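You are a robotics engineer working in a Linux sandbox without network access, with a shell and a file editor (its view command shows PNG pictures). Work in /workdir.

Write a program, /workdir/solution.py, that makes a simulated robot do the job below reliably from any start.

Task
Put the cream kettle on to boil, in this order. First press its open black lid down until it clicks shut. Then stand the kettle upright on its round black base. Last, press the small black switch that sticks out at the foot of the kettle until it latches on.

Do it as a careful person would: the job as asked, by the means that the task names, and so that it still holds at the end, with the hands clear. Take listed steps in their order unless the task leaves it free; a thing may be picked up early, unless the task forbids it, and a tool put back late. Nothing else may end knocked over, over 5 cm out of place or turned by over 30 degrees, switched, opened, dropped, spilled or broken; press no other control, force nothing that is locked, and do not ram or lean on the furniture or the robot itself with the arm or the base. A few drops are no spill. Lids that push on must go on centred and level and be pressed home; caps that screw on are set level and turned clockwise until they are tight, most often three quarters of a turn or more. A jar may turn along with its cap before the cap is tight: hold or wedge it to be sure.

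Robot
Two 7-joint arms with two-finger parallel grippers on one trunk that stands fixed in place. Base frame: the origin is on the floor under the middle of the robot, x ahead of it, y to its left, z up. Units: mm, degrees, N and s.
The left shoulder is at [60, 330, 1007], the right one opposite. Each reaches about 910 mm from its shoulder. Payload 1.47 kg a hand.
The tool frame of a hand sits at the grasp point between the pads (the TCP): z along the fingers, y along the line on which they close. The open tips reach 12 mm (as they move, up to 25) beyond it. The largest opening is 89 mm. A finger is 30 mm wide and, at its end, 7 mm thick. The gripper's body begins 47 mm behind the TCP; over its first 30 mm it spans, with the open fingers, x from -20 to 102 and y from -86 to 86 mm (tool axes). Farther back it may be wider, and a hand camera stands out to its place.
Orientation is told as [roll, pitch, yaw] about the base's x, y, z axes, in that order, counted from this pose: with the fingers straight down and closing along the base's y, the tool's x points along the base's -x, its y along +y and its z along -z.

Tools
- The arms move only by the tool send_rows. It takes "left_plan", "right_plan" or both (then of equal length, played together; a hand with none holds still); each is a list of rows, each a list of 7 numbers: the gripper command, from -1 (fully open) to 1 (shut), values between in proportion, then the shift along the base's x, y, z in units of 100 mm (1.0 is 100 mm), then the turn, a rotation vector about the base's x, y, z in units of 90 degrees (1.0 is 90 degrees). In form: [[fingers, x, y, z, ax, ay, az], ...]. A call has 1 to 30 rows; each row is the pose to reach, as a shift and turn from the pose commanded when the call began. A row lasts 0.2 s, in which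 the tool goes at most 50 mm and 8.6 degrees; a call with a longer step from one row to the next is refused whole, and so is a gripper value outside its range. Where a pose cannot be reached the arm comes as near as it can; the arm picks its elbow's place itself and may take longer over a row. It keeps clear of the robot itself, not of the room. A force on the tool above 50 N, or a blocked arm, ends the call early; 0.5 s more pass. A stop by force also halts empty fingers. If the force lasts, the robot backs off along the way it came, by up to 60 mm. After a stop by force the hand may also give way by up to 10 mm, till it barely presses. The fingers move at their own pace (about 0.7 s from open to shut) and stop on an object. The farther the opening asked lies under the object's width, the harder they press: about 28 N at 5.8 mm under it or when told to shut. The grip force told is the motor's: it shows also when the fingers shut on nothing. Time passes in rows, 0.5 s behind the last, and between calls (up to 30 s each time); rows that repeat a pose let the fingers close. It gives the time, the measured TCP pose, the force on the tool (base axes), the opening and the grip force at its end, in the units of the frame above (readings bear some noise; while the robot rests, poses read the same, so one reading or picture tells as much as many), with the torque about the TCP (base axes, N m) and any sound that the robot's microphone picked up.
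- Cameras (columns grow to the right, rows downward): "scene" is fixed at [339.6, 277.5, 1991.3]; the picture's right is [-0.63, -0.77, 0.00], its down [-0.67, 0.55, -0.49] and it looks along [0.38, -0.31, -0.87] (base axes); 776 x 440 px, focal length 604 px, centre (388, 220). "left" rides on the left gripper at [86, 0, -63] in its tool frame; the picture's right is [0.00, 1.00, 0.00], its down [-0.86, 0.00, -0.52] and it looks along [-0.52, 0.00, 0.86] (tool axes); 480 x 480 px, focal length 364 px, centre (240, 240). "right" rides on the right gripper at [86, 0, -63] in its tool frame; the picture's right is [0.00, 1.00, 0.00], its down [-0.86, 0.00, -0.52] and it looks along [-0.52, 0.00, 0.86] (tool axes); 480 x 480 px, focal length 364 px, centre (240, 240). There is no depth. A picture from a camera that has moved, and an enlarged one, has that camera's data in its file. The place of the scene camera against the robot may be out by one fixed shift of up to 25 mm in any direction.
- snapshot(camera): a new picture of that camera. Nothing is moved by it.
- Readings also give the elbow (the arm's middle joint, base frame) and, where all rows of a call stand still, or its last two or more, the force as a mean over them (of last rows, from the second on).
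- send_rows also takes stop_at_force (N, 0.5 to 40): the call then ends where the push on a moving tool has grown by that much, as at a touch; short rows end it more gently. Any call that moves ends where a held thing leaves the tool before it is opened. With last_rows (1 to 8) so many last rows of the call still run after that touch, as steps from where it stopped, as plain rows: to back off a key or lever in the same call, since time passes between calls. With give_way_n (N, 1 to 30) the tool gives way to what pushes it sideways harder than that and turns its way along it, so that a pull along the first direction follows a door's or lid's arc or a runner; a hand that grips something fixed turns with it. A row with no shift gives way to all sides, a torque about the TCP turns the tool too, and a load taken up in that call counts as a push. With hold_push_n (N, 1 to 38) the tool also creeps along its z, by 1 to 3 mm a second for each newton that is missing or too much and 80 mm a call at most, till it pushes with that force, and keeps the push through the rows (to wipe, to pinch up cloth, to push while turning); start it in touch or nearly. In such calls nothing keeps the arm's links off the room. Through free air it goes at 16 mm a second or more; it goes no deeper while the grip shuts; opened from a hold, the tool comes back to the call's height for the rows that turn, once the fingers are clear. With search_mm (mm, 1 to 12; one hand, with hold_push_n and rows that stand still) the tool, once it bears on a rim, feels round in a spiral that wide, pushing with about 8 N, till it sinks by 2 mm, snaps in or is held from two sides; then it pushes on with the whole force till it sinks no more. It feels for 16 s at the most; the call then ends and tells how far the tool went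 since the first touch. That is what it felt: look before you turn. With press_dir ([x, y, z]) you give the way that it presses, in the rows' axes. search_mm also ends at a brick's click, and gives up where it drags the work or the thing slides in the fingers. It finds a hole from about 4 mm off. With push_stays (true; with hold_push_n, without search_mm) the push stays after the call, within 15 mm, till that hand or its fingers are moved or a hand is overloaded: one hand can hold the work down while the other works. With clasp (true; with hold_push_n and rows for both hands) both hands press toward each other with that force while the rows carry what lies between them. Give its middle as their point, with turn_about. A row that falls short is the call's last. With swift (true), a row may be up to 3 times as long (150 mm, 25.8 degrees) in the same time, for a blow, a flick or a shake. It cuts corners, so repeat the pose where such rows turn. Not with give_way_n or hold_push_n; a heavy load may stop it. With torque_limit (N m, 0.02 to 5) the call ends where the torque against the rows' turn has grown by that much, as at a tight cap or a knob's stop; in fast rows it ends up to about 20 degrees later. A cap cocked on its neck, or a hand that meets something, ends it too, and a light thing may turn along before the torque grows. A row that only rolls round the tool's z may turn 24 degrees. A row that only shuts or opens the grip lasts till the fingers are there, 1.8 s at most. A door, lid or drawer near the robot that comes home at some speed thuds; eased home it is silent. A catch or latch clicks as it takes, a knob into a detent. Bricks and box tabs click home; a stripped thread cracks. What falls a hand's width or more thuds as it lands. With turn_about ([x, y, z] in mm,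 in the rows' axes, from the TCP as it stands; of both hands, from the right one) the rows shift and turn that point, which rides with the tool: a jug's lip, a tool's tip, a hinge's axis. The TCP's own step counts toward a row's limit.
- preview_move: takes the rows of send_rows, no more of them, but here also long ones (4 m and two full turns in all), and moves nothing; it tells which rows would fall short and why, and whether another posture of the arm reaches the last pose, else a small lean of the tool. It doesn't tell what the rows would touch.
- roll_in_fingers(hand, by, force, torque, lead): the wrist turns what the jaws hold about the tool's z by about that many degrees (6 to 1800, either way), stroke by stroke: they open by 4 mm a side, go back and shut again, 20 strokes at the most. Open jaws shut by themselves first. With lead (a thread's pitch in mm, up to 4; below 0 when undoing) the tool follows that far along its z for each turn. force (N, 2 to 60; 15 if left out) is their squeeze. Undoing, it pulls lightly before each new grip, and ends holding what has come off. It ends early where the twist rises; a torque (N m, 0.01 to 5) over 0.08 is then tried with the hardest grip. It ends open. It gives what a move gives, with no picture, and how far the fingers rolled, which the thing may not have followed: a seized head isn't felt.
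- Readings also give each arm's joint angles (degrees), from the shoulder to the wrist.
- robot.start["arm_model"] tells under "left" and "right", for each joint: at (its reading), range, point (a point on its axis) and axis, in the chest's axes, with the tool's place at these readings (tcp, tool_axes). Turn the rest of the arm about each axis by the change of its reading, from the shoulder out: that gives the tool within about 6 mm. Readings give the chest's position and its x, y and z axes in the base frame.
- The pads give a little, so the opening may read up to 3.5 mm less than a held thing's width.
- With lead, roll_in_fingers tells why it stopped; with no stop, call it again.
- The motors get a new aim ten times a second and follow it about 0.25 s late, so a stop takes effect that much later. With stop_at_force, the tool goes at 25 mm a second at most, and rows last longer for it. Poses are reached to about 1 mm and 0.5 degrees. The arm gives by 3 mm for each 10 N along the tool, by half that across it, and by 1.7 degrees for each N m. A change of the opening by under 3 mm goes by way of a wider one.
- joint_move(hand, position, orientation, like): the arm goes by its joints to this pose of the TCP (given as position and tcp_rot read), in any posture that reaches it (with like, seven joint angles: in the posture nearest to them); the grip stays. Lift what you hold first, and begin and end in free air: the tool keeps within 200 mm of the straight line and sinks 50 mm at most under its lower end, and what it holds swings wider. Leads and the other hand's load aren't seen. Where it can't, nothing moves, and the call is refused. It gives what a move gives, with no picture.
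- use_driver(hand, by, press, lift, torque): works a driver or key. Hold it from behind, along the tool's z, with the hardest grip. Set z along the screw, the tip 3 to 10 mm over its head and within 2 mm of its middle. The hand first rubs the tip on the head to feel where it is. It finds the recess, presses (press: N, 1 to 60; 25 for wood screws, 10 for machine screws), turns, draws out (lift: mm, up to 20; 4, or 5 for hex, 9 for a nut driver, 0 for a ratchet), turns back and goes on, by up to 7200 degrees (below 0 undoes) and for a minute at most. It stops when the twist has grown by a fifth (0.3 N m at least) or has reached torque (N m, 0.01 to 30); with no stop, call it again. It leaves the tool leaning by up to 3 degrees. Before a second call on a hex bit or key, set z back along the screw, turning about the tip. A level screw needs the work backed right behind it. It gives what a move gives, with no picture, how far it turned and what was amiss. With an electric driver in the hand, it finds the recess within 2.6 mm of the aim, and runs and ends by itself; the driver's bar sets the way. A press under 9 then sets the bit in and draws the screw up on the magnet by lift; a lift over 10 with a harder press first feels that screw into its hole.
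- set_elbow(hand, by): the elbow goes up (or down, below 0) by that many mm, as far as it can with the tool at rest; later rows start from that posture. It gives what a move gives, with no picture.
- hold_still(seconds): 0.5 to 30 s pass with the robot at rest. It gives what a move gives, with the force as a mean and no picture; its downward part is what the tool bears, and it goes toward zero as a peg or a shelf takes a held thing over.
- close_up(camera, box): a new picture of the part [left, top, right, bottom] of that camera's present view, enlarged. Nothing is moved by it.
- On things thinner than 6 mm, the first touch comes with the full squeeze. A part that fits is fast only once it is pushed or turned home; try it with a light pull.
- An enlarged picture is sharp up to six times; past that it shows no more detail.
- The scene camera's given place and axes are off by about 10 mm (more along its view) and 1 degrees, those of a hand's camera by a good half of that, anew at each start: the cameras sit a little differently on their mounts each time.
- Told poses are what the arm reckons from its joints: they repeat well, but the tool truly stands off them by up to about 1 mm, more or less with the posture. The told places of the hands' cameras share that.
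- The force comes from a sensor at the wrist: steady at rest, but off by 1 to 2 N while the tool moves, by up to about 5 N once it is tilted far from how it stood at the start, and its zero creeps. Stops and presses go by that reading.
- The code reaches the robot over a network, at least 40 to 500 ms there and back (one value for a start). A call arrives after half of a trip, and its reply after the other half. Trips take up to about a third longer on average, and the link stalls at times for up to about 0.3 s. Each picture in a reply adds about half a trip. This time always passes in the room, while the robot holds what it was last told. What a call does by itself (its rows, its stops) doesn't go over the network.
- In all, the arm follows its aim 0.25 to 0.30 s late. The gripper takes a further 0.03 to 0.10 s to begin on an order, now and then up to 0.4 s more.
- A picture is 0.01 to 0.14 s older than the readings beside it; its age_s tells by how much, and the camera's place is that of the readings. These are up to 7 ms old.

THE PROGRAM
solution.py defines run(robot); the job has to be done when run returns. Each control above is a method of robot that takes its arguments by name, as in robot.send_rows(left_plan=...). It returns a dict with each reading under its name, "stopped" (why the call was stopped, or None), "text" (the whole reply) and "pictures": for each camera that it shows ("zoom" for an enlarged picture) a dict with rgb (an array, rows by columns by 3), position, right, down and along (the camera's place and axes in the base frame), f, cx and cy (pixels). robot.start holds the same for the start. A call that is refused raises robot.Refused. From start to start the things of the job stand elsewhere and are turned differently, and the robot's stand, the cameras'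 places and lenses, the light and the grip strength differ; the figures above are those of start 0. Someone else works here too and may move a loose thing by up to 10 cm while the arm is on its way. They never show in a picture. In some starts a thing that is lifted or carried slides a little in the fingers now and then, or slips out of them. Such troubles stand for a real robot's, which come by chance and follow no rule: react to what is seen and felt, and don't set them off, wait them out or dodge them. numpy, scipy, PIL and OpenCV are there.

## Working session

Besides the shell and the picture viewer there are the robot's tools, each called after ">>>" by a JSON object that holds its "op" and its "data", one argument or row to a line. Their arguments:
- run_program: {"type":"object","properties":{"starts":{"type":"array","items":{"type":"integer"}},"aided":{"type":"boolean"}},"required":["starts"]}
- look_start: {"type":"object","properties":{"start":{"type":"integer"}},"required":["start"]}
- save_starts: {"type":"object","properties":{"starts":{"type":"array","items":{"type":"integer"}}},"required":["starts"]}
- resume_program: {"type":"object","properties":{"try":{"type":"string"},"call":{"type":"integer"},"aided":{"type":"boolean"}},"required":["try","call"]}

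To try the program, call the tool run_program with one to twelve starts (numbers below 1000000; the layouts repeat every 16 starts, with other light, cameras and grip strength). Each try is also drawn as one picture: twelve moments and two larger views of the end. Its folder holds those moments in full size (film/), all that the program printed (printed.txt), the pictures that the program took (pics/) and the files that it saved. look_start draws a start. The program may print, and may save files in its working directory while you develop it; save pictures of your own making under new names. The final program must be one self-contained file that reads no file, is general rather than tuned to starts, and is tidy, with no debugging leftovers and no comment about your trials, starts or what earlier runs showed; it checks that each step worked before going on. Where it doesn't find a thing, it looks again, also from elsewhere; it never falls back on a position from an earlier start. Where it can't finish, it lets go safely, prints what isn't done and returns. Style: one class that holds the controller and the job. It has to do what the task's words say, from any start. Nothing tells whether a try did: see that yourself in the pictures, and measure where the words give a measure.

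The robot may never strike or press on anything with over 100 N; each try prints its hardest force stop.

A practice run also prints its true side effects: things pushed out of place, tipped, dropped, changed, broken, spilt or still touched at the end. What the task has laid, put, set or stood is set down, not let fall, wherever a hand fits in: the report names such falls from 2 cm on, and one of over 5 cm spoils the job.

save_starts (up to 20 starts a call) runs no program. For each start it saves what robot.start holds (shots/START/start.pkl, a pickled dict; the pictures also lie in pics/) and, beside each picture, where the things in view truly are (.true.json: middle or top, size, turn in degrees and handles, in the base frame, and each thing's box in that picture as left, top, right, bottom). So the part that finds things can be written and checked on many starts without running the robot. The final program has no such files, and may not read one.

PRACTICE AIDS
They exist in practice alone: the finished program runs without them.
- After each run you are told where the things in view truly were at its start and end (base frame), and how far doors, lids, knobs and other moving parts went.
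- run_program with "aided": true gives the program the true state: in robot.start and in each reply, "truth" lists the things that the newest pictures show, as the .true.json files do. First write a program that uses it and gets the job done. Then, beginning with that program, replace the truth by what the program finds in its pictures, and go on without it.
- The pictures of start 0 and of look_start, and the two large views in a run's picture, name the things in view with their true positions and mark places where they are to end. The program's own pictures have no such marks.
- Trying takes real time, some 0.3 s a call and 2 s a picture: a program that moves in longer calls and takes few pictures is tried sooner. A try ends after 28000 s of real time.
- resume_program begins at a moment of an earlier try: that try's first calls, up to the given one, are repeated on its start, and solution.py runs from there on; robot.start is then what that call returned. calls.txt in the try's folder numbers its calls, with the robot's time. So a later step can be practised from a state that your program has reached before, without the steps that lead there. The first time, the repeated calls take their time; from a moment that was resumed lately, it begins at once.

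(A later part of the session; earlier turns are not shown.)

View /workdir/dev/ends050.png

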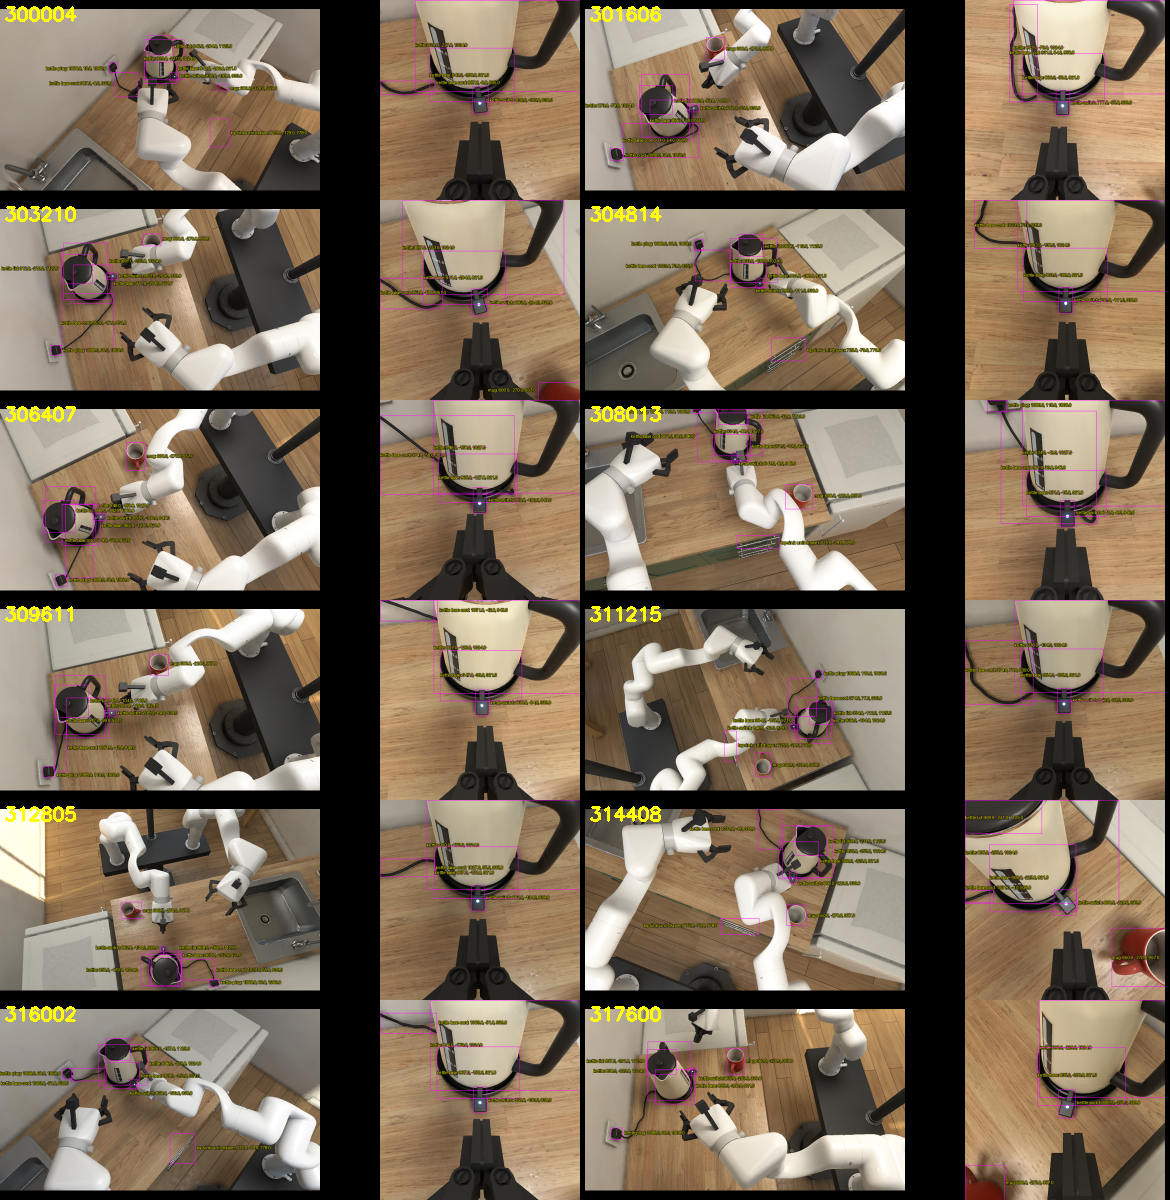

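View /workdir/runs/050_start308013/film.png

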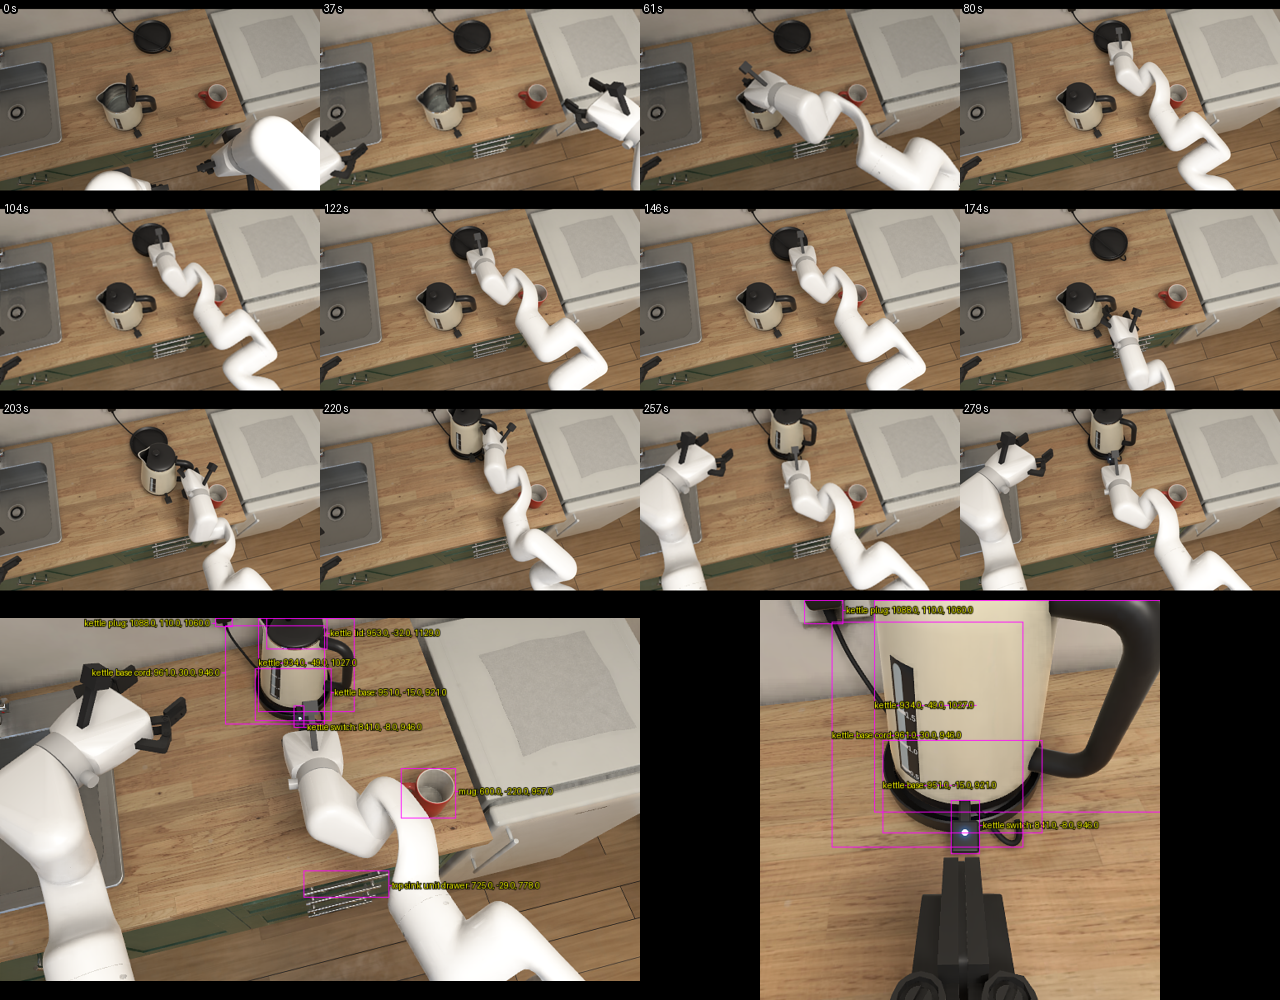

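>>> {"op": "run_program", "data": {
  "starts": [320001,321603,323209,324812]
}}

```text
start 320001: the program ran to its end; ended at 207 s after 107 calls; force stops 0; side effects: none; picture: runs/051_start320001/film.png
truly, at the start (base frame, mm): kettle lid middle [641.0, 192.0, 1166.0], turned to 81.8 degrees (shut 0.0, open 82.0); kettle middle [655.0, 209.0, 1008.0], turned -130.0 degrees; kettle base top [906.0, -296.0, 927.0], turned -90.0 degrees; kettle switch middle [565.0, 252.0, 932.0], turned to 0.0 degrees (shut 0.0, open 14.0)
truly, at the end (base frame, mm): kettle lid middle [907.0, -300.0, 1125.0], turned to -0.0 degrees (shut 0.0, open 82.0); kettle middle [893.0, -324.0, 1024.0], turned -118.0 degrees; kettle switch middle [798.0, -299.0, 939.0], turned to 14.0 degrees (shut 0.0, open 14.0); mug middle [600.0, -270.0, 957.0], turned 70.0 degrees; kettle base middle [906.0, -296.0, 921.0], turned -90.0 degrees; kettle base cord middle [1037.0, -70.0, 944.0]; kettle plug middle [1088.0, 60.0, 1060.0], turned -90.0 degrees
truly, parts that move: kettle lid turns from 0 (shut) to 82 (open) degrees: 81.8 at the start, -0 to 81.8 on the way, -0 at the end; kettle switch turns from 0 (shut) to 14 (open) degrees: 0 at the start, 0 to 14 on the way, 14 at the end; tap spout turns from 0 (shut) to 60 (open) degrees: 0 at the start, 0 to 0 on the way, 0 at the end; top sink unit drawer slides from 0 (shut) to 475 (open) mm: 0 at the start, 0 to 0 on the way, 0 at the end; second sink unit drawer slides from 0 (shut) to 475 (open) mm: 0 at the start, 0 to 0 on the way, 0 at the end
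Done: the lid is shut, the kettle is on its base and switched on.

start 321603: the program ran to its end; ended at 258 s after 121 calls; force stops 0; side effects: none; picture: runs/051_start321603/film.png
truly, at the start (base frame, mm): kettle lid middle [686.0, 104.0, 1166.0], turned to 81.8 degrees (shut 0.0, open 82.0); kettle middle [708.0, 102.0, 1008.0], turned 174.0 degrees; kettle base top [886.0, -273.0, 927.0], turned -41.0 degrees; kettle switch middle [694.0, 201.0, 932.0], turned to 0.0 degrees (shut 0.0, open 14.0)
truly, at the end (base frame, mm): kettle lid middle [890.0, -277.0, 1125.0], turned to -0.0 degrees (shut 0.0, open 82.0); kettle middle [886.0, -305.0, 1024.0], turned -97.0 degrees; kettle switch middle [788.0, -317.0, 939.0], turned to 14.0 degrees (shut 0.0, open 14.0); mug middle [650.0, -270.0, 957.0], turned 70.0 degrees; kettle base middle [886.0, -273.0, 921.0], turned -41.0 degrees; kettle base cord middle [1004.0, -51.0, 961.0]; napkin middle [879.0, -721.0, 850.0], its own corners [[718.0, -568.0, 851.0], [726.0, -870.0, 851.0], [1030.0, -868.0, 851.0], [1022.0, -566.0, 851.0]], 100% lying open
truly, parts that move: kettle lid turns from 0 (shut) to 82 (open) degrees: 81.8 at the start, -0 to 81.8 on the way, -0 at the end; kettle switch turns from 0 (shut) to 14 (open) degrees: 0 at the start, 0 to 14 on the way, 14 at the end; top sink unit drawer slides from 0 (shut) to 475 (open) mm: 0 at the start, 0 to 0 on the way, 0 at the end
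Done: the lid is shut, the kettle is on its base and switched on.

start 323209: the program ran to its end; ended at 178 s after 99 calls; force stops 0; side effects: none; picture: runs/051_start323209/film.png
truly, at the start (base frame, mm): kettle lid middle [739.0, 103.0, 1166.0], turned to 81.8 degrees (shut 0.0, open 82.0); kettle middle [749.0, 122.0, 1008.0], turned -121.0 degrees; kettle base top [851.0, -160.0, 927.0], turned -4.0 degrees; kettle switch middle [654.0, 150.0, 932.0], turned to 0.0 degrees (shut 0.0, open 14.0)
truly, at the end (base frame, mm): kettle lid middle [853.0, -167.0, 1125.0], turned to -0.0 degrees (shut 0.0, open 82.0); kettle middle [843.0, -193.0, 1024.0], turned -110.0 degrees; kettle switch middle [745.0, -183.0, 939.0], turned to 14.0 degrees (shut 0.0, open 14.0); mug middle [600.0, -270.0, 957.0], turned 70.0 degrees; kettle base middle [851.0, -160.0, 921.0], turned -5.0 degrees; kettle base cord middle [929.0, 0.0, 960.0]
truly, parts that move: kettle lid turns from 0 (shut) to 82 (open) degrees: 81.8 at the start, -0 to 81.8 on the way, -0 at the end; kettle switch turns from 0 (shut) to 14 (open) degrees: 0 at the start, 0 to 14 on the way, 14 at the end; tap spout turns from 0 (shut) to 60 (open) degrees: 0 at the start, 0 to 0 on the way, 0 at the end
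Done: the lid is shut, the kettle is on its base and switched on.

start 324812: the program ran to its end; ended at 164 s after 93 calls; force stops 0; side effects: none; picture: runs/051_start324812/film.png
truly, at the start (base frame, mm): kettle lid middle [656.0, 15.0, 1166.0], turned to 81.8 degrees (shut 0.0, open 82.0); kettle middle [648.0, 35.0, 1008.0], turned -68.0 degrees; kettle base top [967.0, -202.0, 927.0], turned -165.0 degrees; kettle switch middle [567.0, -23.0, 932.0], turned to 0.0 degrees (shut 0.0, open 14.0)
truly, at the end (base frame, mm): kettle lid middle [970.0, -208.0, 1125.0], turned to -0.0 degrees (shut 0.0, open 82.0); kettle middle [955.0, -231.0, 1024.0], turned -122.0 degrees; kettle switch middle [861.0, -201.0, 938.0], turned to 14.0 degrees (shut 0.0, open 14.0); kettle base middle [967.0, -202.0, 921.0], turned -165.0 degrees; mug middle [600.0, -320.0, 957.0], turned 70.0 degrees; kettle base cord middle [1083.0, -121.0, 944.0]; kettle plug middle [1088.0, 10.0, 1060.0], turned -90.0 degrees
truly, parts that move: kettle lid turns from 0 (shut) to 82 (open) degrees: 81.8 at the start, -0 to 81.8 on the way, -0 at the end; kettle switch turns from 0 (shut) to 14 (open) degrees: 0 at the start, 0 to 14 on the way, 14 at the end
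Done: the lid is shut, the kettle is on its base and switched on.
```

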